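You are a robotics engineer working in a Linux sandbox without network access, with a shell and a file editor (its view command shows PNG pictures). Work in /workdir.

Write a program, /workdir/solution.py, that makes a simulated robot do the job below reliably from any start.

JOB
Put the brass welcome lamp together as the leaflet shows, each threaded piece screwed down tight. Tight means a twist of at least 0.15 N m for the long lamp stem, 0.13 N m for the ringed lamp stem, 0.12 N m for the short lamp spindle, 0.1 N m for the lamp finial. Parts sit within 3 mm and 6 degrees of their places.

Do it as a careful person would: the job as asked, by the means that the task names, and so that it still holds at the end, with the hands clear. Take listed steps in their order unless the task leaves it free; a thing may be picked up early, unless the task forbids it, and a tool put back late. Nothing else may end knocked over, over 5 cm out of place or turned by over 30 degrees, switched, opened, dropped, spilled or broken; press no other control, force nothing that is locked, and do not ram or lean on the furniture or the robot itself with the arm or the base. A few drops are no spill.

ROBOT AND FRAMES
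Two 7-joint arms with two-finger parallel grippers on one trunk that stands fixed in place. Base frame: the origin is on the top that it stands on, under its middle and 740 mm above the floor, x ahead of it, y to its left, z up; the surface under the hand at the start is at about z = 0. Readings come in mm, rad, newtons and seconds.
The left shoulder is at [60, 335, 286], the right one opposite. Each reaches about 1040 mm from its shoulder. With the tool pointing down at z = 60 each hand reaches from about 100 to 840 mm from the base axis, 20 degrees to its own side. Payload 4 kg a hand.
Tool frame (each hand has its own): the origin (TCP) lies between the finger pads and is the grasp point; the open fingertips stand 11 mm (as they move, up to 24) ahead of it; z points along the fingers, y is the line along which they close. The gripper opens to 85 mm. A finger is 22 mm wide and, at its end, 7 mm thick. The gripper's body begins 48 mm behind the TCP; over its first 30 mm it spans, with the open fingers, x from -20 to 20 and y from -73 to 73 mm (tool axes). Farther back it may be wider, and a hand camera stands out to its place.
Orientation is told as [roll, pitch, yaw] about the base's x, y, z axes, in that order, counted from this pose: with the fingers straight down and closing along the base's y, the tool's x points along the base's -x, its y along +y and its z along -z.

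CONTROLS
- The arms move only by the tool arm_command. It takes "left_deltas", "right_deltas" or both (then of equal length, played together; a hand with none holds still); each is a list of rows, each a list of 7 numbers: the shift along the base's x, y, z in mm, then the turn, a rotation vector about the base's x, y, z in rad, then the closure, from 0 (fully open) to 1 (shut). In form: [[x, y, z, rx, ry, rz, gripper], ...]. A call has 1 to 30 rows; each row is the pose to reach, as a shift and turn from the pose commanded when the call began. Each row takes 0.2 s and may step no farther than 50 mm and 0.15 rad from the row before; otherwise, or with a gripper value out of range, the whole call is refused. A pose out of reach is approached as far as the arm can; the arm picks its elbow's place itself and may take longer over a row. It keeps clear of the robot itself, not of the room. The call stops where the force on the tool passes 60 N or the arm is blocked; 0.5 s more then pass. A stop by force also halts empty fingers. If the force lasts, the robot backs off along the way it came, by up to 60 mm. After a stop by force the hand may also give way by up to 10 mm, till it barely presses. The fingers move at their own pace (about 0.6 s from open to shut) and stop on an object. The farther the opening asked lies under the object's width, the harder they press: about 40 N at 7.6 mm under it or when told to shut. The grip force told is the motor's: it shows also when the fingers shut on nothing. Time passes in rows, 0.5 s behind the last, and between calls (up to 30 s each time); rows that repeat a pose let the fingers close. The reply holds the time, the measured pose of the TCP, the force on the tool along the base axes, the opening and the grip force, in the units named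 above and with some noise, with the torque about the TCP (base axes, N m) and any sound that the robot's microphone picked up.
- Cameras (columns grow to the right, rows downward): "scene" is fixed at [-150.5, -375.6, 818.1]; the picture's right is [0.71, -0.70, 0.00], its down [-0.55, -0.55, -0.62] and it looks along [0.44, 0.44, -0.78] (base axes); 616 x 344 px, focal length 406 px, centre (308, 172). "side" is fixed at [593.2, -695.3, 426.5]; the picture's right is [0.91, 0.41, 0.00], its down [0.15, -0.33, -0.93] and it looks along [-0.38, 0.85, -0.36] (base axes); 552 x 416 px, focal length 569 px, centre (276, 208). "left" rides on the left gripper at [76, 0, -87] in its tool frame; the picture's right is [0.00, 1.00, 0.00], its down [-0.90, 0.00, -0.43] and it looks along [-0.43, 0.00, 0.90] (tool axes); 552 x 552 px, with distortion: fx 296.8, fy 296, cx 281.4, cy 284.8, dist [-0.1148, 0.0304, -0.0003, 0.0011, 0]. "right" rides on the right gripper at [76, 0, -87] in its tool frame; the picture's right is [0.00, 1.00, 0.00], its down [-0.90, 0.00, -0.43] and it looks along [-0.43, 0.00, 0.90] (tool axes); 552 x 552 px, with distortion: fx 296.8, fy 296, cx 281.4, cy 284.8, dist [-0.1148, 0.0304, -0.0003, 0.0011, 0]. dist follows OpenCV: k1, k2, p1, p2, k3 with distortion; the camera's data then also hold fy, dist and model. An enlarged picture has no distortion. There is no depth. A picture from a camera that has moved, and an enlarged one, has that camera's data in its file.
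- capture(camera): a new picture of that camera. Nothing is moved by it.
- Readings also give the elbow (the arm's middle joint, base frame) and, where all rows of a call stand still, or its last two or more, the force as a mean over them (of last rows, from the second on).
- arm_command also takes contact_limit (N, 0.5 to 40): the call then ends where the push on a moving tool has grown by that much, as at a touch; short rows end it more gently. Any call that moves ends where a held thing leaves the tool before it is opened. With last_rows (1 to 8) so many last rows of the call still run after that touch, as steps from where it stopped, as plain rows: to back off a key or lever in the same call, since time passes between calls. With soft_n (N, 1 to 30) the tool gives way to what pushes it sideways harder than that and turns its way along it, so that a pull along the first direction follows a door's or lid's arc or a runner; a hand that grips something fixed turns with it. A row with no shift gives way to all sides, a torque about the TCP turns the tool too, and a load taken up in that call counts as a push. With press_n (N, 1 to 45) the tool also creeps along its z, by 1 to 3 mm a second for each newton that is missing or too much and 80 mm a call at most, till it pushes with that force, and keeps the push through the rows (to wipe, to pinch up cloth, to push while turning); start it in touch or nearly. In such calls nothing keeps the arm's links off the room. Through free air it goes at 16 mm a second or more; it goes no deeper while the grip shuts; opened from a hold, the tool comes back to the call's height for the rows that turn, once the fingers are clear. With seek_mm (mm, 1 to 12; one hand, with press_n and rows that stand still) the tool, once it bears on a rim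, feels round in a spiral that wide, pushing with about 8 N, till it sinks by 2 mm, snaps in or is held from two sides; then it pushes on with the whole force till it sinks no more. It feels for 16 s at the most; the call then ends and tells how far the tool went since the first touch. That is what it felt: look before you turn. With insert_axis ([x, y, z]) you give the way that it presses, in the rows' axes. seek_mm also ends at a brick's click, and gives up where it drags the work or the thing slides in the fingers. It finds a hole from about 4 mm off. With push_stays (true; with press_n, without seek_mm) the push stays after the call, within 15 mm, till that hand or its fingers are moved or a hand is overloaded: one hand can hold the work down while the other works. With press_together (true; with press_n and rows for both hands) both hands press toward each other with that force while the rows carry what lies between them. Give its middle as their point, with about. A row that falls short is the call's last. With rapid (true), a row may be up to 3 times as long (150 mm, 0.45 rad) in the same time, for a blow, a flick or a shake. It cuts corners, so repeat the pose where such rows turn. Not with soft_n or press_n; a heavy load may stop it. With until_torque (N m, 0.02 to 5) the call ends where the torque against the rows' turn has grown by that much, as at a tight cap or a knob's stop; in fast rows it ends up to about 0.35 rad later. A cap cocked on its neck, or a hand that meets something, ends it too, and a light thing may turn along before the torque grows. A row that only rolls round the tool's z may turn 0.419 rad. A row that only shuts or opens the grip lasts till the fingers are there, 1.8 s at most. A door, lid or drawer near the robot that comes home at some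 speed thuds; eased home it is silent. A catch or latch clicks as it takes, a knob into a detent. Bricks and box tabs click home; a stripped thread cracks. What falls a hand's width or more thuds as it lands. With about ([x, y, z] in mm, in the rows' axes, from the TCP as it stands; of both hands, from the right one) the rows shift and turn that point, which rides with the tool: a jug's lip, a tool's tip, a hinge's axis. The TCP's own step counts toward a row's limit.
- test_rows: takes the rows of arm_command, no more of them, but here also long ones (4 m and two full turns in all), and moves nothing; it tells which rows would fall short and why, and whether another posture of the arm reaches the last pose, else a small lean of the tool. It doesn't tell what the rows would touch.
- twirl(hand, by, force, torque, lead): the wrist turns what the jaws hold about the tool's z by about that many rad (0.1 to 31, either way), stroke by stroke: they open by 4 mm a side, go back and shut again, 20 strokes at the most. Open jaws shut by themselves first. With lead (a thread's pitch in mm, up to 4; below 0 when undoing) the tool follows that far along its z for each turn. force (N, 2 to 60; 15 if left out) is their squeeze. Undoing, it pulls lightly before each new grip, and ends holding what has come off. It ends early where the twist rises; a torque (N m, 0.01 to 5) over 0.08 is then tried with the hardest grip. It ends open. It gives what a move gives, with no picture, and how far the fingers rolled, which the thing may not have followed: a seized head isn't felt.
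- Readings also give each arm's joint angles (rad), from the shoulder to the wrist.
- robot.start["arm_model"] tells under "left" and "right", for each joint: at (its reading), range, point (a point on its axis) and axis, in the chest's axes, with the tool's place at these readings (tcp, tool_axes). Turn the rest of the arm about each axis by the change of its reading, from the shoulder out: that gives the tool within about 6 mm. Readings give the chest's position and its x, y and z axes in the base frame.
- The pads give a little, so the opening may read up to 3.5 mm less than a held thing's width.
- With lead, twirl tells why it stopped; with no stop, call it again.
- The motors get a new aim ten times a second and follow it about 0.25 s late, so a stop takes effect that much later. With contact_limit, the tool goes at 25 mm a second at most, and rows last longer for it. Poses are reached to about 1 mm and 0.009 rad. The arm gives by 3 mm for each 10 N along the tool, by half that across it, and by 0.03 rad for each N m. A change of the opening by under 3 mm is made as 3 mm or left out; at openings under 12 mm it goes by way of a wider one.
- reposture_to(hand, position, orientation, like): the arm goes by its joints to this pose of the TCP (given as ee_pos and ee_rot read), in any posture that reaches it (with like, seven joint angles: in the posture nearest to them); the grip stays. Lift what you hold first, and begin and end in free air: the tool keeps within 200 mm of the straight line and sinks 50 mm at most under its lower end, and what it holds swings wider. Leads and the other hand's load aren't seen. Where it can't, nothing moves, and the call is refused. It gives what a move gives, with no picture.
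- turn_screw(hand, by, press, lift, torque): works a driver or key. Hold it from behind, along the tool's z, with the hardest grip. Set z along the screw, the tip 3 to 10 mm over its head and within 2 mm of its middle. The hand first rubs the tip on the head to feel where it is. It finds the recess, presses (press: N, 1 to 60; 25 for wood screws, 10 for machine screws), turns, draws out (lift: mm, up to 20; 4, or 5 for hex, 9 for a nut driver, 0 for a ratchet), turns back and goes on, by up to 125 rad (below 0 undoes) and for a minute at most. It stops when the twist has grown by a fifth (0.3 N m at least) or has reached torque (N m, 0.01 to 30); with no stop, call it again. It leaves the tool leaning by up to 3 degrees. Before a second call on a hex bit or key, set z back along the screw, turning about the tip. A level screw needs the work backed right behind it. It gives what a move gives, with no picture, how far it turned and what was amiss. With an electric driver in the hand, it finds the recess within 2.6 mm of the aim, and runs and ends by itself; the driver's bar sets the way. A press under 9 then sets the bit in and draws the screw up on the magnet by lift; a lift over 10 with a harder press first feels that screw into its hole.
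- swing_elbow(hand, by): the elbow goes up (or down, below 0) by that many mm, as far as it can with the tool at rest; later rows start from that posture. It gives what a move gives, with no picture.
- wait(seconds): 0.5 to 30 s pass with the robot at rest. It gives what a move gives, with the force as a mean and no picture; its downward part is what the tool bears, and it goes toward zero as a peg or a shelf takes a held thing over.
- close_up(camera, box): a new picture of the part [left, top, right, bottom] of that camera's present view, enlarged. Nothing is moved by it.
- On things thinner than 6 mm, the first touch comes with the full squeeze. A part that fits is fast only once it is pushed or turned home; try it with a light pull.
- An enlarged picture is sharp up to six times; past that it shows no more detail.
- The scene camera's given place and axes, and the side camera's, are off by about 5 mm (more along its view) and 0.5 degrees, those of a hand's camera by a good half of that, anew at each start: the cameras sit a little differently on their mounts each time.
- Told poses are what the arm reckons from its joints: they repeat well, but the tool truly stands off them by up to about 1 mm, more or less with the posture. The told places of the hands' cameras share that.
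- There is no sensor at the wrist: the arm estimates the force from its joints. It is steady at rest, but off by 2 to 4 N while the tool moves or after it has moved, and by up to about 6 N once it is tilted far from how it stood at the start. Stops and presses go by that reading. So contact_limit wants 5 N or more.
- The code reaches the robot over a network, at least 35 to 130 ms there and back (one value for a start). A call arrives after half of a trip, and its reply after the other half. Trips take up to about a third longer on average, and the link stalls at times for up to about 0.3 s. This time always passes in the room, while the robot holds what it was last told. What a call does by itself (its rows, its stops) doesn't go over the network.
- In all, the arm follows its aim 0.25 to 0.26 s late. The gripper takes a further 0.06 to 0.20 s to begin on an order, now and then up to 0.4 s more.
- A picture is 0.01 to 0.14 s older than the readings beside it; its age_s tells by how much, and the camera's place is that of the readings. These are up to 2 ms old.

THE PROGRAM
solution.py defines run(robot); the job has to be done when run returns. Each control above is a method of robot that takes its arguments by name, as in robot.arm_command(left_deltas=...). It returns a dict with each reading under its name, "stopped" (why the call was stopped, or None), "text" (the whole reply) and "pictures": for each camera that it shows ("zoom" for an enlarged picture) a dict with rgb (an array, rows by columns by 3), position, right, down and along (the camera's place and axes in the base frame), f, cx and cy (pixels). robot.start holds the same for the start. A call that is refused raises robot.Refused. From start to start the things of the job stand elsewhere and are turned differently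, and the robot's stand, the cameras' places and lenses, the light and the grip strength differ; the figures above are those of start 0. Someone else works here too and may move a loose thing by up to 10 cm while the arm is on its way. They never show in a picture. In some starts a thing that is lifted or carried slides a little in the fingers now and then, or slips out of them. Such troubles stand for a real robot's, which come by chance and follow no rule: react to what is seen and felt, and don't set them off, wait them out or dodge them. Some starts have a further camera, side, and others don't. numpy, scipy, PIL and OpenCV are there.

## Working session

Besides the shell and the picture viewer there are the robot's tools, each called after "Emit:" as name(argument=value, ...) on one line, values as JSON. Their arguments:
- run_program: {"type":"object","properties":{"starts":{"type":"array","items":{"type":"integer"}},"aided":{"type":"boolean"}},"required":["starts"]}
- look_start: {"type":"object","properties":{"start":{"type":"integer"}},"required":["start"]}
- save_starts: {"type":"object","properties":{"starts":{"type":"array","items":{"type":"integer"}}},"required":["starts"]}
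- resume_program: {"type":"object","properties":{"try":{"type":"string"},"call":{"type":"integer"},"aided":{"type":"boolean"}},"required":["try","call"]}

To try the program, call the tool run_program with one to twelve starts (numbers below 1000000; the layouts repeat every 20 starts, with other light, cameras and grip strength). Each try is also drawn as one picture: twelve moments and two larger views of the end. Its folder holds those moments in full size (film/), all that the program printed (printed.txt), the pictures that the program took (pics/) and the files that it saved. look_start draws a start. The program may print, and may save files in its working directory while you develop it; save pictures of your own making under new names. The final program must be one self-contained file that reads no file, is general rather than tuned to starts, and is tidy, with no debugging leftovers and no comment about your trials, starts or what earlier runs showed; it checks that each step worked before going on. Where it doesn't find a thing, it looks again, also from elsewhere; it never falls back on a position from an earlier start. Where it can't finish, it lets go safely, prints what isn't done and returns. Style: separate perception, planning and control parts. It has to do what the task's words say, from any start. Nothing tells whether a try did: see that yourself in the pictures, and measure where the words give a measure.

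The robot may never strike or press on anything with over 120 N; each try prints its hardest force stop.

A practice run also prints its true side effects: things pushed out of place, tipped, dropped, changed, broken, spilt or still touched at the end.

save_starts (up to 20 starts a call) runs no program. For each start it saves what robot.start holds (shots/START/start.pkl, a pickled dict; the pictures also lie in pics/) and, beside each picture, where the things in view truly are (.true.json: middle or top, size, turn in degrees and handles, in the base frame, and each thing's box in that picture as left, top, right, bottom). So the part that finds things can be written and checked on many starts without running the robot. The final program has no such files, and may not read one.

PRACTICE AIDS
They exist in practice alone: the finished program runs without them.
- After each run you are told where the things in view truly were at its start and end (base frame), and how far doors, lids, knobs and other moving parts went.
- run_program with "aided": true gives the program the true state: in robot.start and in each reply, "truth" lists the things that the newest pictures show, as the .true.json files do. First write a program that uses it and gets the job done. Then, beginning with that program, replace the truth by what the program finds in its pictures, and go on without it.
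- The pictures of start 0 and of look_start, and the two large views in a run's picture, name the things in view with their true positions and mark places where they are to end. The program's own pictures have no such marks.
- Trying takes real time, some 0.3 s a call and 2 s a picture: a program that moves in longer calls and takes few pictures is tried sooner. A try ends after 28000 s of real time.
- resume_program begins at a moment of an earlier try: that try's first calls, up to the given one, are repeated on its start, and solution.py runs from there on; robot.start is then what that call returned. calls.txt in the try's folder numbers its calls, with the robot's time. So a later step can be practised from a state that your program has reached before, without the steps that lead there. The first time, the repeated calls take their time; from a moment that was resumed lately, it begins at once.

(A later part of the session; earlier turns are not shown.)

```bash
cd /workdir && cut -c1-190 runs/013_start3/printed.txt | head -135; echo ======; grep -v test_rows runs/013_start19/printed.txt | cut -c1-150 | head -36; grep -c test_rows runs/013_start19/printed.txt;  grep -m3 test_rows runs/013_start19/printed.txt
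```

```text
[24 v5] look_around left [180.0, 160.0, 351.0] missing ['lamp oil bowl', 'long lamp stem', 'small lamp collar', 'lamp foot', 'lamp drip dish', 'short lamp spindle', 'lamp finial']
[27 v10] look_around left [300.0, 330.0, 350.0] missing ['lamp oil bowl', 'long lamp stem', 'lamp finial']
[30 v13] look_around left [430.0, 199.0, 350.0] missing ['lamp oil bowl']
[33 v15] look_around left [530.0, 59.0, 350.0] missing []
[41 v16] look_around right [180.0, -160.0, 350.0] missing []
[44 v17] look_around right [300.0, -331.0, 350.0] missing []
[46 v18] look_around right [430.0, -200.0, 350.0] missing []
[48 v19] look_around right [530.0, -60.0, 350.0] missing []
[54 v20] spot lamp foot [268.08, -49.01] [-0.9, -1.0] z 2.18 sup 1.00/1.00
[56 v21] spot lamp foot [268.15, -48.79] [-0.8, -0.8] z 2.45 sup 1.00/1.00
[58 v22] spot lamp foot [268.26, -48.13] [-0.7, -0.1] z 2.32 sup 1.00/1.00
[64 v23] spot lamp foot [273.26, -48.2] [4.3, -0.2] z 2.29 sup 1.00/1.00
[65 v24] spot lamp foot [273.1, -47.91] [4.1, 0.1] z 2.42 sup 1.00/1.00
[68 v25] spot lamp foot [273.13, -48.21] [4.1, -0.2] z 2.27 sup 1.00/1.00
[74 v26] spot lamp foot [270.1, -44.16] [1.1, 3.8] z 2.10 sup 1.00/1.00
[76 v27] spot lamp foot [269.8, -44.24] [0.8, 3.8] z 2.66 sup 1.00/1.00
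[78 v28] spot lamp foot [270.46, -44.19] [1.5, 3.8] z 2.63 sup 1.00/1.00
[78 v28] calibrate right [-2.97, 0.44, 2.55] [3.5, 1.2, -1.7]
[84 v29] spot lamp drip dish [160.17, 153.5] [1.2, 0.5] z -0.06 sup 1.00/1.00
[90 v30] spot lamp drip dish [159.94, 153.29] [0.9, 0.3] z -0.05 sup 1.00/1.00
[93 v30] pick_up right lamp drip dish roll 3.14 tilt 0.0 held [-0.11, 0.0, 28.7] w 28.4 F 43.1
[97 v31] spot lamp foot [270.55, -47.04] [1.5, 1.0] z 0.09 sup 0.98/1.00
[97 v32] check_hold slid True [0.57, 0.78, 32.68] axis [-0.003, 0.0] free [0.69, 0.72, 3.98] [-0.002, -0.001, -0.006] sup 0.84/1.00
DEV depth lamp drip dish [ 0.4   0.37 -0.28] [-1.2, 1.2, 3.0]
DEV seat [ 0.276  0.189  0.079  0.    -0.322  0.001 -0.004] 1.0 1.0 64
[110 v33] add lamp drip dish DONE
[114 v34] spot long lamp stem [439.97, -208.98] [2.0, 0.0] z -0.39 sup 0.82/0.82
[122 v35] spot long lamp stem [439.21, -208.96] [1.2, 0.0] z -1.12 sup 0.96/0.96
[128 v35] pick_up right long lamp stem roll 3.14 tilt 0.0 held [0.06, 0.0, 42.0] w 29.3 F 43.4
[132 v36] spot lamp foot [270.8, -46.71] [1.8, 1.3] z -0.06 sup 1.00/1.00
[132 v37] check_hold slid True [-0.61, 0.7, 46.25] axis [-0.015, 0.0] free [-1.12, 0.62, 4.25] [-0.002, 0.011, -0.001] sup 0.94/0.94
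DEV depth long lamp stem [-1.38 -1.31  2.67] [-1.7, -2.0, 0.9]
DEV twirl 6.999 None [-1.4  0.2 47.6] [-0.019  0.002  0.   ] 2.43 0.122
DEV twirl 6.999 None [-2.  -0.1 46. ] [ 0.001  0.016 -0.   ] 1.69 0.309
DEV twirl 4.904 the twist at the wrist rose to the torque asked for [-1.9 -1.2 45.2] [-0.005  0.003  0.   ] 0.68 0.625
DEV twirl 0.175 the twist at the wrist rose to the torque asked for [-2.3  0.  44.8] [-0.002  0.001  0.   ] 0.3 0.728
DEV seat [-0.527 -0.587 -0.4    0.    -0.906 -0.016 -0.013] 0.9 0.9 57
[257 v38] add long lamp stem DONE
[263 v39] spot wide lamp collar [401.68, -84.09] [1.7, 0.9] z 0.38 sup 0.84/0.84
[269 v40] spot wide lamp collar [401.38, -84.22] [1.4, 0.8] z -0.03 sup 0.88/0.88
[277 v40] pick_up right wide lamp collar roll 2.89 tilt 0.0 held [0.71, 0.0, 22.8] w 49.6 F 43.9
[280 v41] spot lamp foot [270.27, -47.26] [2.3, 0.7] z -0.32 sup 1.00/1.00
[280 v42] check_hold slid False [0.42, 0.89, 22.95] axis [-0.001, -0.004] free [-0.37, 0.74, 0.16] [-0.007, 0.003, 0.022] sup 0.86/0.87
DEV depth wide lamp collar [-0.57  0.48 -1.55] [-0.3, -0.6, 6.0]
DEV seat [-0.703  0.513 -0.365  0.    -0.766  0.    -0.012] 0.94 0.94 96
[296 v43] add wide lamp collar DONE
[300 v44] spot ringed lamp stem [412.21, 26.14] [2.2, 1.1] z 0.13 sup 0.91/0.91
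[307 v45] spot ringed lamp stem [411.85, 26.03] [1.8, 1.0] z 0.12 sup 0.96/0.96
[311 v45] pick_up right ringed lamp stem roll 3.14 tilt 0.0 held [-0.29, 0.0, 39.8] w 25.2 F 43.8
[315 v46] spot lamp foot [270.33, -47.27] [2.3, 0.7] z -0.33 sup 1.00/1.00
[315 v47] check_hold slid True [-1.25, 0.7, 44.11] axis [-0.051, 0.002] free [-2.93, 0.65, 4.34] [-0.001, 0.049, -0.006] sup 0.92/0.92
DEV depth ringed lamp stem [-0.5  -0.09  4.6 ] [-1.8, 0.9, 0.3]
DEV twirl 6.999 None [-3.7  0.5 48.5] [-0.055  0.02   0.   ] -0.72 1.447
DEV twirl 6.999 None [-2.6 -0.7 47.6] [-0.007  0.014  0.   ] 1.7 0.426
DEV twirl 6.999 None [-2.6 -0.9 45.6] [-0.008  0.     0.   ] 0.98 0.529
DEV twirl 2.129 the twist at the wrist rose to the torque asked for [-2.3 -0.2 45.5] [-0.    -0.007  0.   ] 2.99 -0.012
DEV twirl 0.017 the twist at the wrist rose to the torque asked for [-0.8  0.9 45.8] [-0.003  0.     0.   ] 2.95 -0.012
DEV seat [-0.778  0.094 -0.37   0.    -0.747  0.005 -0.009] 0.97 0.97 92
[468 v48] add ringed lamp stem DONE
[474 v49] spot lamp oil bowl [395.53, -360.75] [-3.5, 0.2] z -0.21 sup 1.00/1.00
[479 v50] spot lamp oil bowl [395.35, -361.02] [-3.7, -0.0] z -0.34 sup 0.96/0.96
[487 v50] pick_up right lamp oil bowl roll 3.14 tilt 0.0 held [0.27, 0.0, 31.3] w 24.1 F 43.8
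[491 v51] spot lamp foot [270.17, -47.36] [2.2, 0.6] z -0.56 sup 1.00/1.00
[491 v52] check_hold slid False [0.35, 0.66, 31.67] axis [-0.0, 0.001] free [-0.24, 0.8, 0.71] [-0.001, 0.002, 0.04] sup 0.97/0.97
DEV depth lamp oil bowl [-0.98  0.51 -1.37] [-3.6, -1.4, 7.9]
DEV seat [-5.180e-01  5.350e-01 -3.750e-01 -6.800e-02 -1.097e+00 -3.000e-03
  1.000e-03] 0.95 0.95 96
[509 v53] add lamp oil bowl DONE
[515 v54] spot short lamp spindle [497.31, -0.67] [1.3, 0.3] z 0.53 sup 0.84/0.84
[521 v55] spot short lamp spindle [497.32, -0.64] [1.3, 0.4] z 0.30 sup 0.85/0.85
[525 v55] pick_up right short lamp spindle roll 5.14 tilt 0.0 held [-0.22, 0.0, 27.2] w 23.5 F 44.1
[530 v56] spot lamp foot [269.45, -46.77] [1.5, 1.2] z -1.76 sup 1.00/1.00
[530 v57] check_hold slid True [2.62, 0.98, 25.87] axis [0.018, -0.008] free [3.33, 0.81, -1.32] [-0.006, -0.018, -0.013] sup 0.97/0.97
DEV depth short lamp spindle [ 0.37 -0.08  6.17] [-1.1, -1.6, 2.6]
[542 v58] spot lamp foot [265.59, -49.04] [0.6, 1.0] z -1.76 sup 1.00/1.00
[542 v59] check_hold slid False [2.87, 0.52, 25.89] axis [0.016, -0.01] free [-0.03, -0.36, 0.23] [0.0, 0.006, -0.045] sup 0.98/0.98
DEV depth short lamp spindle [0.72 0.68 6.17] [-1.3, -1.2, 1.3]
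[554 v60] spot lamp foot [263.44, -50.82] [1.4, 1.2] z -1.65 sup 1.00/1.00
[554 v61] check_hold slid False [2.68, 0.58, 25.81] axis [0.015, -0.01] free [-0.51, 0.04, 0.21] [-0.004, 0.009, 0.0] sup 0.98/0.98
DEV depth short lamp spindle [0.65 0.61 6.24] [1.0, 1.9, 1.3]
short lamp spindle: the short lamp spindle does not go onto the stud
[566 v62] check_hold slid True [0.28, 1.3, 27.7] axis [0.058, -0.007] free [-1.25, 0.58, 1.8] [0.001, -0.043, 0.072] sup 0.87/0.91
[572 v62] put_down done
[576 v63] spot short lamp spindle [500.16, 0.19] [1.2, 0.2] z 0.48 sup 0.85/0.85
[582 v64] spot short lamp spindle [500.18, 0.26] [1.2, 0.3] z 0.47 sup 0.87/0.87
[586 v64] pick_up right short lamp spindle roll 5.14 tilt 0.0 held [0.36, 0.0, 26.6] w 23.2 F 44.0
[591 v65] spot lamp foot [261.99, -53.17] [1.0, -0.2] z -1.70 sup 1.00/1.00
[591 v66] check_hold slid False [2.19, 0.61, 26.5] axis [-0.001, -0.005] free [2.54, 0.62, -0.74] [-0.002, -0.016, 0.007] sup 0.98/0.98
DEV depth short lamp spindle [-0.5   0.59  5.2 ] [-2.4, 2.3, 3.3]
DEV twirl 6.999 None [-1.2 -0.2 30.3] [ 0.009  0.004 -0.   ] 2.42 -0.33
DEV twirl 6.999 None [-1.7  0.2 29.6] [ 0.009  0.005 -0.   ] 1.69 -0.225
DEV twirl 6.999 None [-1.2 -0.  28.1] [ 0.001  0.008 -0.   ] 0.97 -0.117
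DEV twirl 6.999 None [-1.4  0.4 27. ] [-0.004 -0.01   0.   ] 3.38 -0.485
DEV twirl 6.999 None [-1.4  0.4 26.3] [-0.001 -0.008  0.   ] 2.66 -0.367
DEV twirl 3.246 the twist at the wrist rose to the torque asked for [-1.1  0.4 25.5] [ 0.003 -0.001  0.   ] 3.34 -0.475
DEV twirl 0.017 the twist at the wrist rose to the torque asked for [-1.   0.4 25.3] [ 0.004 -0.002  0.   ] 3.29 -0.466
DEV seat [ 0.57   0.961 -0.438  0.002 -0.099 -0.011 -0.006] 1.0 1.0 47
[823 v67] add short lamp spindle DONE
[828 v68] spot small lamp collar [458.48, 107.84] [1.5, 0.8] z 0.30 sup 0.85/0.85
small lamp collar: the small lamp collar is not where it was
[838 v71] look_around right [439.0, 86.0, 320.0] missing []
[843 v72] spot small lamp collar [446.78, 159.45] [1.8, 0.4] z 0.41 sup 0.84/0.84
[848 v73] spot small lamp collar [446.77, 159.43] [1.8, 0.4] z 0.20 sup 0.88/0.88
[856 v73] pick_up right small lamp collar roll 3.14 tilt 0.0 held [0.19, 0.0, 24.5] w 34.8 F 43.9
[861 v74] spot lamp foot [262.51, -52.77] [1.5, 0.2] z -1.68 sup 1.00/1.00
[861 v75] check_hold slid False [0.27, 0.36, 24.51] axis [0.001, 0.004] free [0.02, 0.31, -0.2] [-0.003, 0.01, 0.004] sup 0.96/0.96
DEV depth small lamp collar [ 0.13  0.33 -1.21] [-3.0, -0.9, 6.4]
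DEV seat [ 0.602  0.472 -0.527  0.002 -0.43   0.005 -0.011] 0.99 0.99 74
[876 v76] add small lamp collar DONE
lamp finial: the lamp finial is not where it was
[884 v79] look_around right [444.0, -88.0, 319.0] missing ['lamp finial']
[885 v81] look_around right [504.0, -50.0, 320.0] missing []
lamp finial: the lamp finial is not where it was
[893 v84] look_around right [449.0, -86.0, 320.0] missing ['lamp finial']
[895 v86] look_around right [508.0, -48.0, 320.0] missing []
lamp finial: the lamp finial is not where it was
[903 v89] look_around right [448.0, -86.0, 320.0] missing ['lamp finial']
[905 v91] look_around right [508.0, -49.0, 320.0] missing []
lamp finial: the lamp finial is not where it was
[913 v94] look_around right [449.0, -86.0, 320.0] missing ['lamp finial']
[914 v96] look_around right [508.0, -48.0, 320.0] missing []
lamp finial: the lamp finial is not where it was
[922 v99] look_around right [448.0, -86.0, 321.0] missing ['lamp finial']
[924 v101] look_around right [508.0, -48.0, 320.0] missing []
lamp finial: the lamp finial is not where it was
----------------------------------------------------------------------------------------------------------------------------------------------------------------------------------------------
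END 933.4 small lamp collar
======
[23 v9] look_around left [180.0, 160.0, 350.0] missing ['lamp oil bowl', 'lamp finial']
[28 v11] look_around left [300.0, 330.0, 350.0] missing ['lamp oil bowl', 'lamp finial']
[31 v14] look_around left [430.0, 199.0, 350.0] missing []
[34 v15] look_around left [530.0, 59.0, 350.0] missing []
[42 v16] look_around right [180.0, -160.0, 350.0] missing []
[44 v18] look_around right [300.0, -330.0, 349.0] missing []
[47 v19] look_around right [430.0, -200.0, 349.0] missing []
[50 v20] look_around right [530.0, -59.0, 350.0] missing []
[63 v21] spot lamp foot [433.06, 300.29] [-2.9, 1.3] z 0.30 sup 1.00/1.00
[64 v22] spot lamp foot [433.11, 300.47] [-2.9, 1.5] z 0.20 sup 1.00/1.00
[67 v23] spot lamp foot [432.79, 299.8] [-3.2, 0.8] z 0.22 sup 1.00/1.00
[72 v24] spot lamp foot [437.67, 296.22] [1.7, -2.8] z 0.34 sup 1.00/1.00
[74 v25] spot lamp foot [437.78, 296.39] [1.8, -2.6] z 0.14 sup 1.00/1.00
[77 v26] spot lamp foot [437.98, 296.13] [2.0, -2.9] z 0.31 sup 1.00/1.00
[82 v27] spot lamp foot [438.72, 302.0] [2.7, 3.0] z 0.50 sup 1.00/1.00
[84 v28] spot lamp foot [439.03, 302.1] [3.0, 3.1] z 0.13 sup 1.00/1.00
[87 v29] spot lamp foot [438.43, 302.2] [2.4, 3.2] z 0.43 sup 1.00/1.00
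[87 v29] calibrate left [-3.31, 0.36, 0.74] [-3.3, -0.2, 2.2]
[94 v30] spot ringed lamp stem [305.33, 337.65] [0.3, 0.6] z -0.18 sup 0.89/0.89
[101 v31] spot ringed lamp stem [305.17, 337.47] [0.2, 0.5] z -0.33 sup 0.99/0.99
[105 v31] pick_up left ringed lamp stem roll 3.14 tilt -0.17 held [4.75, 0.0, 41.7] w 25.5 F 40.7
[106 v32] check_hold slid False [4.74, -0.74, 42.01] axis [-0.167, 0.002] free [-0.6, -0.56, 0.83] [0.003, 0.01, -0.007] sup 0.98/0.99
[113 v32] put_down done
[122 v33] spot lamp drip dish [205.4, -53.6] [1.4, 4.4] z -0.03 sup 1.00/1.00
[124 v34] spot lamp drip dish [205.27, -53.88] [1.3, 4.1] z 0.14 sup 1.00/1.00
[126 v35] spot lamp drip dish [206.25, -54.16] [2.3, 3.8] z 0.27 sup 1.00/1.00
[132 v36] spot lamp drip dish [201.05, -55.58] [-3.0, 2.4] z 0.42 sup 1.00/1.00
[133 v37] spot lamp drip dish [201.39, -55.37] [-2.6, 2.6] z 0.57 sup 1.00/1.00
[136 v38] spot lamp drip dish [202.3, -56.05] [-1.7, 2.0] z 0.98 sup 1.00/1.00
[143 v39] spot lamp drip dish [205.3, -58.48] [1.3, -0.5] z 0.11 sup 1.00/1.00
[145 v40] spot lamp drip dish [205.1, -58.11] [1.1, -0.1] z 0.01 sup 1.00/1.00
[147 v41] spot lamp drip dish [205.91, -58.62] [1.9, -0.6] z 0.37 sup 1.00/1.00
lamp drip dish: the right camera could not be calibrated
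[155 v42] spot lamp drip dish [201.09, -55.48] [-2.9, 2.5] z 0.33 sup 1.00/1.00
[157 v43] spot lamp drip dish [201.56, -55.63] [-2.4, 2.4] z 0.59 sup 1.00/1.00
[159 v44] spot lamp drip dish [202.71, -56.16] [-1.3, 1.8] z 0.76 sup 1.00/1.00
15
   [149] test_rows: right hand would fall short: row 14, 15, 16 (row 14: joint 6, 7 at its end (1 is at the shoulder); short by 2.0 mm and 0.489 rad; another posture of the arm reaches the last pose)
   [149] test_rows: right hand would fall short: row 14, 15, 16 (row 14: joint 6, 7 at its end (1 is at the shoulder); short by 2.0 mm and 0.524 rad; another posture of the arm reaches the last pose)
   [149] test_rows: right hand would fall short: row 15, 16, 17 (row 15: joint 6, 7 at its end (1 is at the shoulder); short by 2.0 mm and 0.471 rad; another posture of the arm reaches the last pose)
```

```bash
cd /workdir && ls . src dev runs && wc -l src/*.py
```

```text
.:
dev
pics
runs
shots
solution.py
src
start0
tmp

dev:
bowlshape.py
build.py
hooks.py
layouts.pkl
lib0.py
load.py
ls_truth.py
mont.py
profiles.py
rect.py
scenes0.png
scenes1.png
t.py
t1.py
t2.py
t3.py
t4.py
v.png
v2.png
x_orbit.py

runs:
002_start4
003_start4
004_start4
005_start4
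006_start19
007_start3
008_start3
009_start3
010_start1
010_start9
011_start13
011_start16
011_start2
011_start8
012_start19
012_start7
013_start19
013_start3

src:
a_head.py
b_see.py
c_scene.py
d_plan.py
f_arm.py
g_job.py
  177 src/a_head.py
  235 src/b_see.py
  122 src/c_scene.py
  224 src/d_plan.py
  150 src/f_arm.py
  399 src/g_job.py
 1307 total
```

```bash
cd /workdir && cat src/a_head.py src/b_see.py
```

```text
"""Puts the brass welcome lamp together with a two-armed robot.

The file has four parts: the lamp's pieces as the leaflet shows them, perception (outlines in the
hand cameras), planning (reach and clearance) and control (the arms and the steps of the job).
Lengths are in mm, angles in rad, and places in the robot's base frame.
"""
import math
from dataclasses import dataclass, field, replace
from itertools import islice

import cv2
import numpy as np
from scipy.ndimage import map_coordinates, maximum_filter
from scipy.spatial.transform import Rotation

UP = np.array([0.0, 0.0, 1.0])


class Trouble(Exception):
    """A step did not work out; the text says how."""


def wrap(angle):
    return (angle + math.pi) % (2 * math.pi) - math.pi


def turn(vector):
    """The rotation matrix of a rotation vector."""
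    return cv2.Rodrigues(np.asarray(vector, float))[0]


def heading(angle):
    return np.array([math.cos(angle), math.sin(angle), 0.0])


def at_height(point, z):
    return np.array([point[0], point[1], z], float)


def gap(a, b):
    """The distance between two places as seen from above."""
    return math.hypot(a[0] - b[0], a[1] - b[1])


@dataclass(frozen=True)
class Pose:
    """A frame: its origin, and its axes as columns."""
    origin: np.ndarray
    axes: np.ndarray = field(default_factory=lambda: np.eye(3))

    def apply(self, points):
        return np.asarray(points, float) @ self.axes.T + self.origin

    def local(self, points):
        return (np.asarray(points, float) - self.origin) @ self.axes

    def inverse(self):
        return Pose(-self.origin @ self.axes, self.axes.T)

    def shifted(self, shift):
        return Pose(self.origin + shift, self.axes)

    def __matmul__(self, other):
        return Pose(self.apply(other.origin), self.axes @ other.axes)


# --------------------------------------------------------------------------------------------------
# The lamp's pieces
# --------------------------------------------------------------------------------------------------

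@dataclass(frozen=True, eq=False)
class Piece:
    """A turned brass piece. Its profile runs from the bottom up as (radius, height) pairs."""
    name: str
    profile: tuple
    shoulder: float         # height of the face that the next piece sits on
    grip_width: float
    grip_height: float      # of the grasp point over the piece's bottom
    lead: float = 0.0       # pitch of the thread that it is screwed onto; 0 if it only slips on
    spouts: float = 0.0     # how far its five spouts stand out from the rim

    @property
    def radius(self):
        return max(r for r, _ in self.profile) + self.spouts

    @property
    def height(self):
        return max(z for _, z in self.profile)


FOOT = Piece("lamp foot",
             ((54.4, 0.8), (55, 5.9), (46, 9), (35, 19), (19, 27), (14.6, 30), (14.6, 35), (4.9, 35), (4.9, 59),
              (3.8, 60)),
             35, 10, 61)
DISH = Piece("lamp drip dish",
             ((14.5, 0), (57.8, 9), (58.1, 11.6), (14.5, 4), (14.5, 16)),
             16, 29, 28.5)
LONG_STEM = Piece("long lamp stem",
                  ((15.8, 0), (15.9, 6), (8.3, 17.6), (14.5, 25.2), (14.8, 42.3), (7.8, 50.5), (12.8, 55.4),
                   (12.9, 59.6), (4, 60), (3.9, 79), (3, 80)),
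                  60, 29.4, 42, lead=1.5)
WIDE_COLLAR = Piece("wide lamp collar",
                    ((6, 0), (24.8, 1.4), (25.1, 10.8), (6, 12)),
                    12, 50, 22.5)
RINGED_STEM = Piece("ringed lamp stem",
                    ((13.7, 0), (13.9, 4.9), (9.7, 13.9), (12.6, 16.9), (12.9, 29.2), (8, 32), (8, 35), (12.6, 38),
                     (12.9, 47.9), (3, 48), (3, 79), (2.2, 80)),
                    48, 26, 40, lead=1.25)
BOWL = Piece("lamp oil bowl",
             ((25, 0), (43.3, 15.3), (43.3, 16.2), (11.5, 4), (11.5, 23)),
             23, 23, 31, spouts=11)
SPINDLE = Piece("short lamp spindle",
                ((11.8, 0), (11.8, 16.1), (7, 21), (7, 24), (9.7, 27), (10.1, 29), (2.5, 29), (2.5, 48), (1.8, 49)),
                29, 24, 27, lead=1.0)
SMALL_COLLAR = Piece("small lamp collar",
                     ((4, 0), (17.8, 1.5), (18.1, 9.8), (4, 11)),
                     11, 36, 24.5)
FINIAL = Piece("lamp finial",
               ((10.8, 0), (10.9, 14), (6.6, 18), (11.4, 25.1), (10.9, 31.8), (1, 47)),
               47, 23.5, 27, lead=0.8)
PIECES = (FOOT, DISH, LONG_STEM, WIDE_COLLAR, RINGED_STEM, BOWL, SPINDLE, SMALL_COLLAR, FINIAL)


def seat_height(piece):
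    """The height of the piece's bottom in the finished lamp."""
    return float(sum(lower.shoulder for lower in PIECES[:PIECES.index(piece)]))


@dataclass(frozen=True)
class Body:
    """A piece at a place."""
    piece: Piece
    pose: Pose

    @property
    def origin(self):
        return self.pose.origin

    def rings(self):
        return self.pose.apply(piece_rings(self.piece))


RING_ANGLES = np.linspace(0, 2 * math.pi, 120, endpoint=False)


def piece_rings(piece, cache={}):
    """The circles of the piece's profile in its own frame: rings by angles by xyz."""
    if piece not in cache:
        r, z = np.array(piece.profile, float).T
        spouts = piece.spouts * np.outer(r > r.max() - 1, np.maximum(np.cos(5 * RING_ANGLES), 0) ** 2)
        radii = r[:, None] + spouts
        cache[piece] = np.stack([radii * np.cos(RING_ANGLES), radii * np.sin(RING_ANGLES), z[:, None] + 0 * radii], -1)
    return cache[piece]


def standing(piece, place, spin=0.0):
    return Body(piece, Pose(np.array(place, float), turn(spin * UP) if piece.spouts else np.eye(3)))


@dataclass(frozen=True)
class Thing:
    """What stands on the table as one: a loose piece, or the lamp as far as it is built."""
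    pieces: tuple           # from the bottom up
    place: np.ndarray
    spin: float = 0.0

    @property
    def bodies(self):
        seats = np.cumsum([0] + [piece.shoulder for piece in self.pieces[:-1]])
        return [standing(piece, self.place + seat * UP, self.spin) for piece, seat in zip(self.pieces, seats)]

    @property
    def height(self):
        return max(body.origin[2] + body.piece.height for body in self.bodies) - self.place[2]

    def at(self, place, spin=None):
        return Thing(self.pieces, np.array(place, float), self.spin if spin is None else spin)


# --------------------------------------------------------------------------------------------------
# Perception
# --------------------------------------------------------------------------------------------------

PICTURE_SIZE = 552
BRASS_LEVEL = 0.08          # (red - blue) / sum: brass lies above this, the table and the hands below
EDGE_NOISE = 0.25


def fingertip_reach(opening):
    """How far the fingertips stand ahead of the grasp point."""
    return float(np.interp(opening, (0, 17, 25, 38, 51, 68, 85), (23.9, 24.1, 23.8, 22.6, 20.7, 16.7, 11)))


def hand_boxes(opening):
    """The fingers and the palm as boxes (x from, to, y from, to, z from, to) in the tool frame."""
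    half, tip = opening / 2, fingertip_reach(opening)
    finger = ((-11, 11, half, half + 8, tip - 14, tip), (-11, 11, half, half + 15, tip - 42, tip - 14),
              (-20, 20, half, half + 35, -48, tip - 42))
    mirrored = tuple((x0, x1, -y1, -y0, z0, z1) for x0, x1, y0, y1, z0, z1 in finger)
    return finger + mirrored + ((-20, 20, -73, 73, -78, -48),)


def box_corners(box):
    return np.array([(x, y, z) for x in box[0:2] for y in box[2:4] for z in box[4:6]], float)


@dataclass(frozen=True)
class Camera:
    """A camera's lens and its pose, whose axes are the picture's right, down and along."""
    pose: Pose
    focal: np.ndarray
    centre: np.ndarray
    distortion: np.ndarray

    @staticmethod
    def of(picture):
        axes = np.array([picture["right"], picture["down"], picture["along"]], float).T
        return Camera(Pose(np.array(picture["position"], float), axes),
                      np.array([picture["f"], picture.get("fy", picture["f"])], float),
                      np.array([picture["cx"], picture["cy"]], float),
                      np.array(picture.get("dist", np.zeros(5)), float))

    def corrected(self, mount):
        """The camera with the error of its mount (a shift and a turn in its own axes) taken out."""
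        return replace(self, pose=self.pose @ Pose(mount[:3], turn(mount[3:])))

    def project(self, points):
        local = self.pose.local(points)
        flat = np.clip(local[..., :2] / np.maximum(local[..., 2:], 1.0), -2, 2)
        x, y = flat[..., 0], flat[..., 1]
        k1, k2, p1, p2, k3 = self.distortion
        rr = x * x + y * y
        scale = 1 + rr * (k1 + rr * (k2 + rr * k3))
        bent = np.stack([x * scale + 2 * p1 * x * y + p2 * (rr + 2 * x * x),
                         y * scale + 2 * p2 * x * y + p1 * (rr + 2 * y * y)], -1)
        return bent * self.focal + self.centre

    def point_at(self, pixels, z):
        """Where the rays through the pixels meet the level plane at height z (NaN if they don't)."""
        bent = (np.asarray(pixels, float).reshape(-1, 1, 2) - self.centre) / self.focal
        flat = cv2.undistortPoints(bent, np.eye(3), self.distortion)[:, 0]
        rays = np.column_stack([flat, np.ones(len(flat))]) @ self.pose.axes.T
        fall = np.where(rays[:, 2] < -0.05, rays[:, 2], np.nan)
        return self.pose.origin + rays * ((z - self.pose.origin[2]) / fall)[:, None]

    def pixels_per_mm(self, point):
        return self.focal[0] / max(self.pose.local(point)[2], 1.0)


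def fill_hull(mask, pixels):
    hull = cv2.convexHull(np.round(pixels.reshape(-1, 2) * 16).astype(np.int32))
    cv2.fillConvexPoly(mask, hull, 1, shift=4)


def draw(camera, bodies):
    """The pixels that the bodies cover."""
    mask = np.zeros((PICTURE_SIZE, PICTURE_SIZE), np.uint8)
    for body in bodies:
        rings = camera.project(body.rings())
        if body.piece.spouts:
            for ring in rings:
                cv2.fillPoly(mask, [np.round(ring * 16).astype(np.int32)], 1, shift=4)
            rings = rings[:, np.cos(5 * RING_ANGLES) <= 0]
        for lower in range(len(rings) - 1):
            fill_hull(mask, rings[lower:lower + 2])
    return mask


def sample(image, pixels, order=0, outside=0):
    return map_coordinates(image, [pixels[..., 1], pixels[..., 0]], order=order, cval=outside)


class View:
    """A picture from a hand's camera, with the state of that hand."""

    def __init__(self, picture, tool, opening, mount, held=None):
        self.told = Camera.of(picture)
        self.camera = self.told.corrected(mount)
        self.tool = tool
        self.rgb = cv2.GaussianBlur(picture["rgb"].astype(np.float32), (0, 0), 0.8)
        self.brassiness = (self.rgb[..., 0] - self.rgb[..., 2]) / (self.rgb.sum(2) + 6)
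        self.hidden = draw(self.camera, [held] if held else [])
        for box in hand_boxes(opening):
            fill_hull(self.hidden, self.camera.project(tool.apply(box_corners(box))))


def contour_points(body, eye):
    """Points where the piece's surface turns away from the eye, and the contour's direction there.

    Both are in the piece's own frame. They lie on its circles and on the flanks between them.
    """
    eye = body.pose.local(eye)
    profile = np.array(body.piece.profile, float)
    steps = np.diff(np.vstack([(0, profile[0, 1]), profile, (0, profile[-1, 1])]), axis=0)
    normals = np.column_stack([steps[:, 1], -steps[:, 0]])
    distance, bearing = math.hypot(eye[0], eye[1]), math.atan2(eye[1], eye[0])
    rings = piece_rings(body.piece)
    along_rings = np.roll(rings, -1, 1) - np.roll(rings, 1, 1)
    points, directions = [], []
    for i, (r, z) in enumerate(profile):
        facing = normals[i:i + 2, :1] * (distance * np.cos(RING_ANGLES - bearing) - r) + normals[i:i + 2, 1:] * (eye[2] - z)
        stride = int(np.clip(round(24 / r), 1, 8))
        chosen = np.flatnonzero((facing[0] * facing[1] < 0) & (np.arange(len(RING_ANGLES)) % stride == 0))
        points.append(rings[i, chosen])
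        directions.append(along_rings[i, chosen])
    for (r, z), step, (outward, upward) in zip(profile[:-1], steps[1:-1], normals[1:-1]):
        cosine = (r * outward - upward * (eye[2] - z)) / (outward * distance) if outward * distance else 2
        if abs(cosine) < 1 and not body.piece.spouts:
            shares = np.linspace(0, 1, int(np.linalg.norm(step) * distance / np.linalg.norm(eye)) + 2)[1:-1, None]
            for side in (-1, 1):
                radial = heading(bearing + side * math.acos(cosine))
                flank = step[0] * radial + step[1] * UP
                points.append(r * radial + z * UP + shares * flank)
                directions.append(np.tile(flank, (len(shares), 1)))
    directions = np.vstack(directions)
    return np.vstack(points), directions / np.linalg.norm(directions, axis=1, keepdims=True)


class Outline:
    """The outline that some bodies should have in a view, and the brass edges found near it."""

    def __init__(self, view, camera, bodies, reach):
        mask = draw(camera, bodies)
        self.points, owners, pixels, normals = [], [], [], []
        for index, body in enumerate(bodies):
            points, directions = contour_points(body, camera.pose.origin)
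            here = camera.project(body.pose.apply(points))
            along = camera.project(body.pose.apply(points + 0.05 * directions)) - here
            across = along[:, ::-1] * (1, -1) / np.maximum(np.linalg.norm(along, axis=1, keepdims=True), 1e-9)
            outward = sample(mask, here - 2 * across).astype(int) - sample(mask, here + 2 * across)
            clear = sum(sample(view.hidden, here + step * across, outside=1) for step in (-4, 0, 4)) == 0
            keep = (outward != 0) & clear
            self.points.append(points[keep])
            owners.append(np.full(keep.sum(), index))
            pixels.append(here[keep])
            normals.append(across[keep] * outward[keep, None])
        self.owner, pixels, self.normals = np.concatenate(owners), np.vstack(pixels), np.vstack(normals)
        self.scale = np.array([camera.pixels_per_mm(body.pose.apply(body.piece.height / 2 * UP))
                               for body in bodies])[self.owner]
        self._find_edges(view, pixels, reach)

    def _find_edges(self, view, pixels, reach):
        span = math.ceil(max(reach * self.scale.max(initial=1), 2)) + 2
        offsets = np.arange(-span, span + 1.0)
        lines = sample(view.brassiness, pixels[:, None] + offsets[:, None] * self.normals[:, None], 1, np.nan)
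        drop = np.nan_to_num(lines[:, :-2] - lines[:, 2:])
        crossing = (lines[:, :-2] > BRASS_LEVEL - 0.08) & (lines[:, 2:] < BRASS_LEVEL + 0.05)
        peaks = (drop[:, 1:-1] >= drop[:, :-2]) & (drop[:, 1:-1] >= drop[:, 2:]) & (drop[:, 1:-1] > 0.05)
        peaks &= crossing[:, 1:-1]
        best = np.argmin(np.where(peaks, np.abs(offsets[2:-2]), np.inf), axis=1)
        rows = np.arange(len(pixels))
        before, peak, after = (drop[rows, best + k] for k in range(3))
        fraction = 0.5 * (after - before) / np.maximum(2 * peak - before - after, 1e-6)
        self.found = peaks[rows, best]
        self.edges = pixels + (offsets[best + 2] + np.where(self.found, fraction, 0))[:, None] * self.normals
        self.backed = ~self.found & (lines[:, span:].min(axis=1) > BRASS_LEVEL)

    def misses(self, camera, bodies):
        """How far outside the found edges the bodies' outline runs, in mm, point by point."""
        pixels = np.vstack([camera.project(body.pose.apply(points)) for body, points in zip(bodies, self.points)])
        return ((pixels - self.edges) * self.normals).sum(1) / self.scale


@dataclass
class Fit:
    """The best values of a model, and how much of its outline the pictures bear out."""
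    values: np.ndarray
    support: float      # share of the visible outline that lies on a brass edge
    agreement: float    # the same, leaving out where other brass lies behind the outline
    points: int         # how many of its points do
    matched: int        # how many points of all the bodies do

    @property
    def good(self):
        return self.points >= 12 and self.support > 0.35 and self.agreement > 0.75


def fit_outlines(model, views, start, spread, reach=6.0, only=None):
    """Fits model(values, view) -> (camera, bodies) to the brass edges in the views.

    start and spread are what is known of the values beforehand, reach is how far off (in mm) the
    outline may be at first. With only, the fit is judged by the body of that index alone.
    """
    start, spread = np.array(start, float), np.array(spread, float)
    values = start.copy()
    while reach > 0.3:
        outlines = [Outline(view, *model(values, view), reach) for view in views]

        def misses(guess):
            return np.concatenate([outline.misses(*model(guess, view))[outline.found]
                                   for outline, view in zip(outlines, views)])

        now = misses(values)
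        slopes = np.column_stack([(misses(values + nudge) - now) * 100 for nudge in np.diag(spread / 100)])
        step = np.zeros(len(values))
        for _ in range(6):
            trust = 1 / (1 + ((now + slopes @ step) / (0.5 * reach)) ** 2) ** 2
            weighted = slopes.T * trust / EDGE_NOISE ** 2
            step = -np.linalg.solve(weighted @ slopes + np.eye(len(values)), weighted @ now + (values - start) / spread)
        values = values + step * spread
        reach *= 0.7
    close, backed, owner = [], [], []
    for view in views:
        camera, bodies = model(values, view)
        outline = Outline(view, camera, bodies, 0.7)
        close.append(outline.found & (np.abs(outline.misses(camera, bodies)) < np.maximum(0.5, 1.5 / outline.scale)))
        backed.append(outline.backed)
        owner.append(outline.owner)
    close, backed, owner = map(np.concatenate, (close, backed, owner))
    judged = np.ones(len(owner), bool) if only is None else owner == only
    points = int(close[judged].sum())
    return Fit(values, points / max(judged.sum(), 1), points / max((judged & ~backed).sum(), 1), points, int(close.sum()))
```

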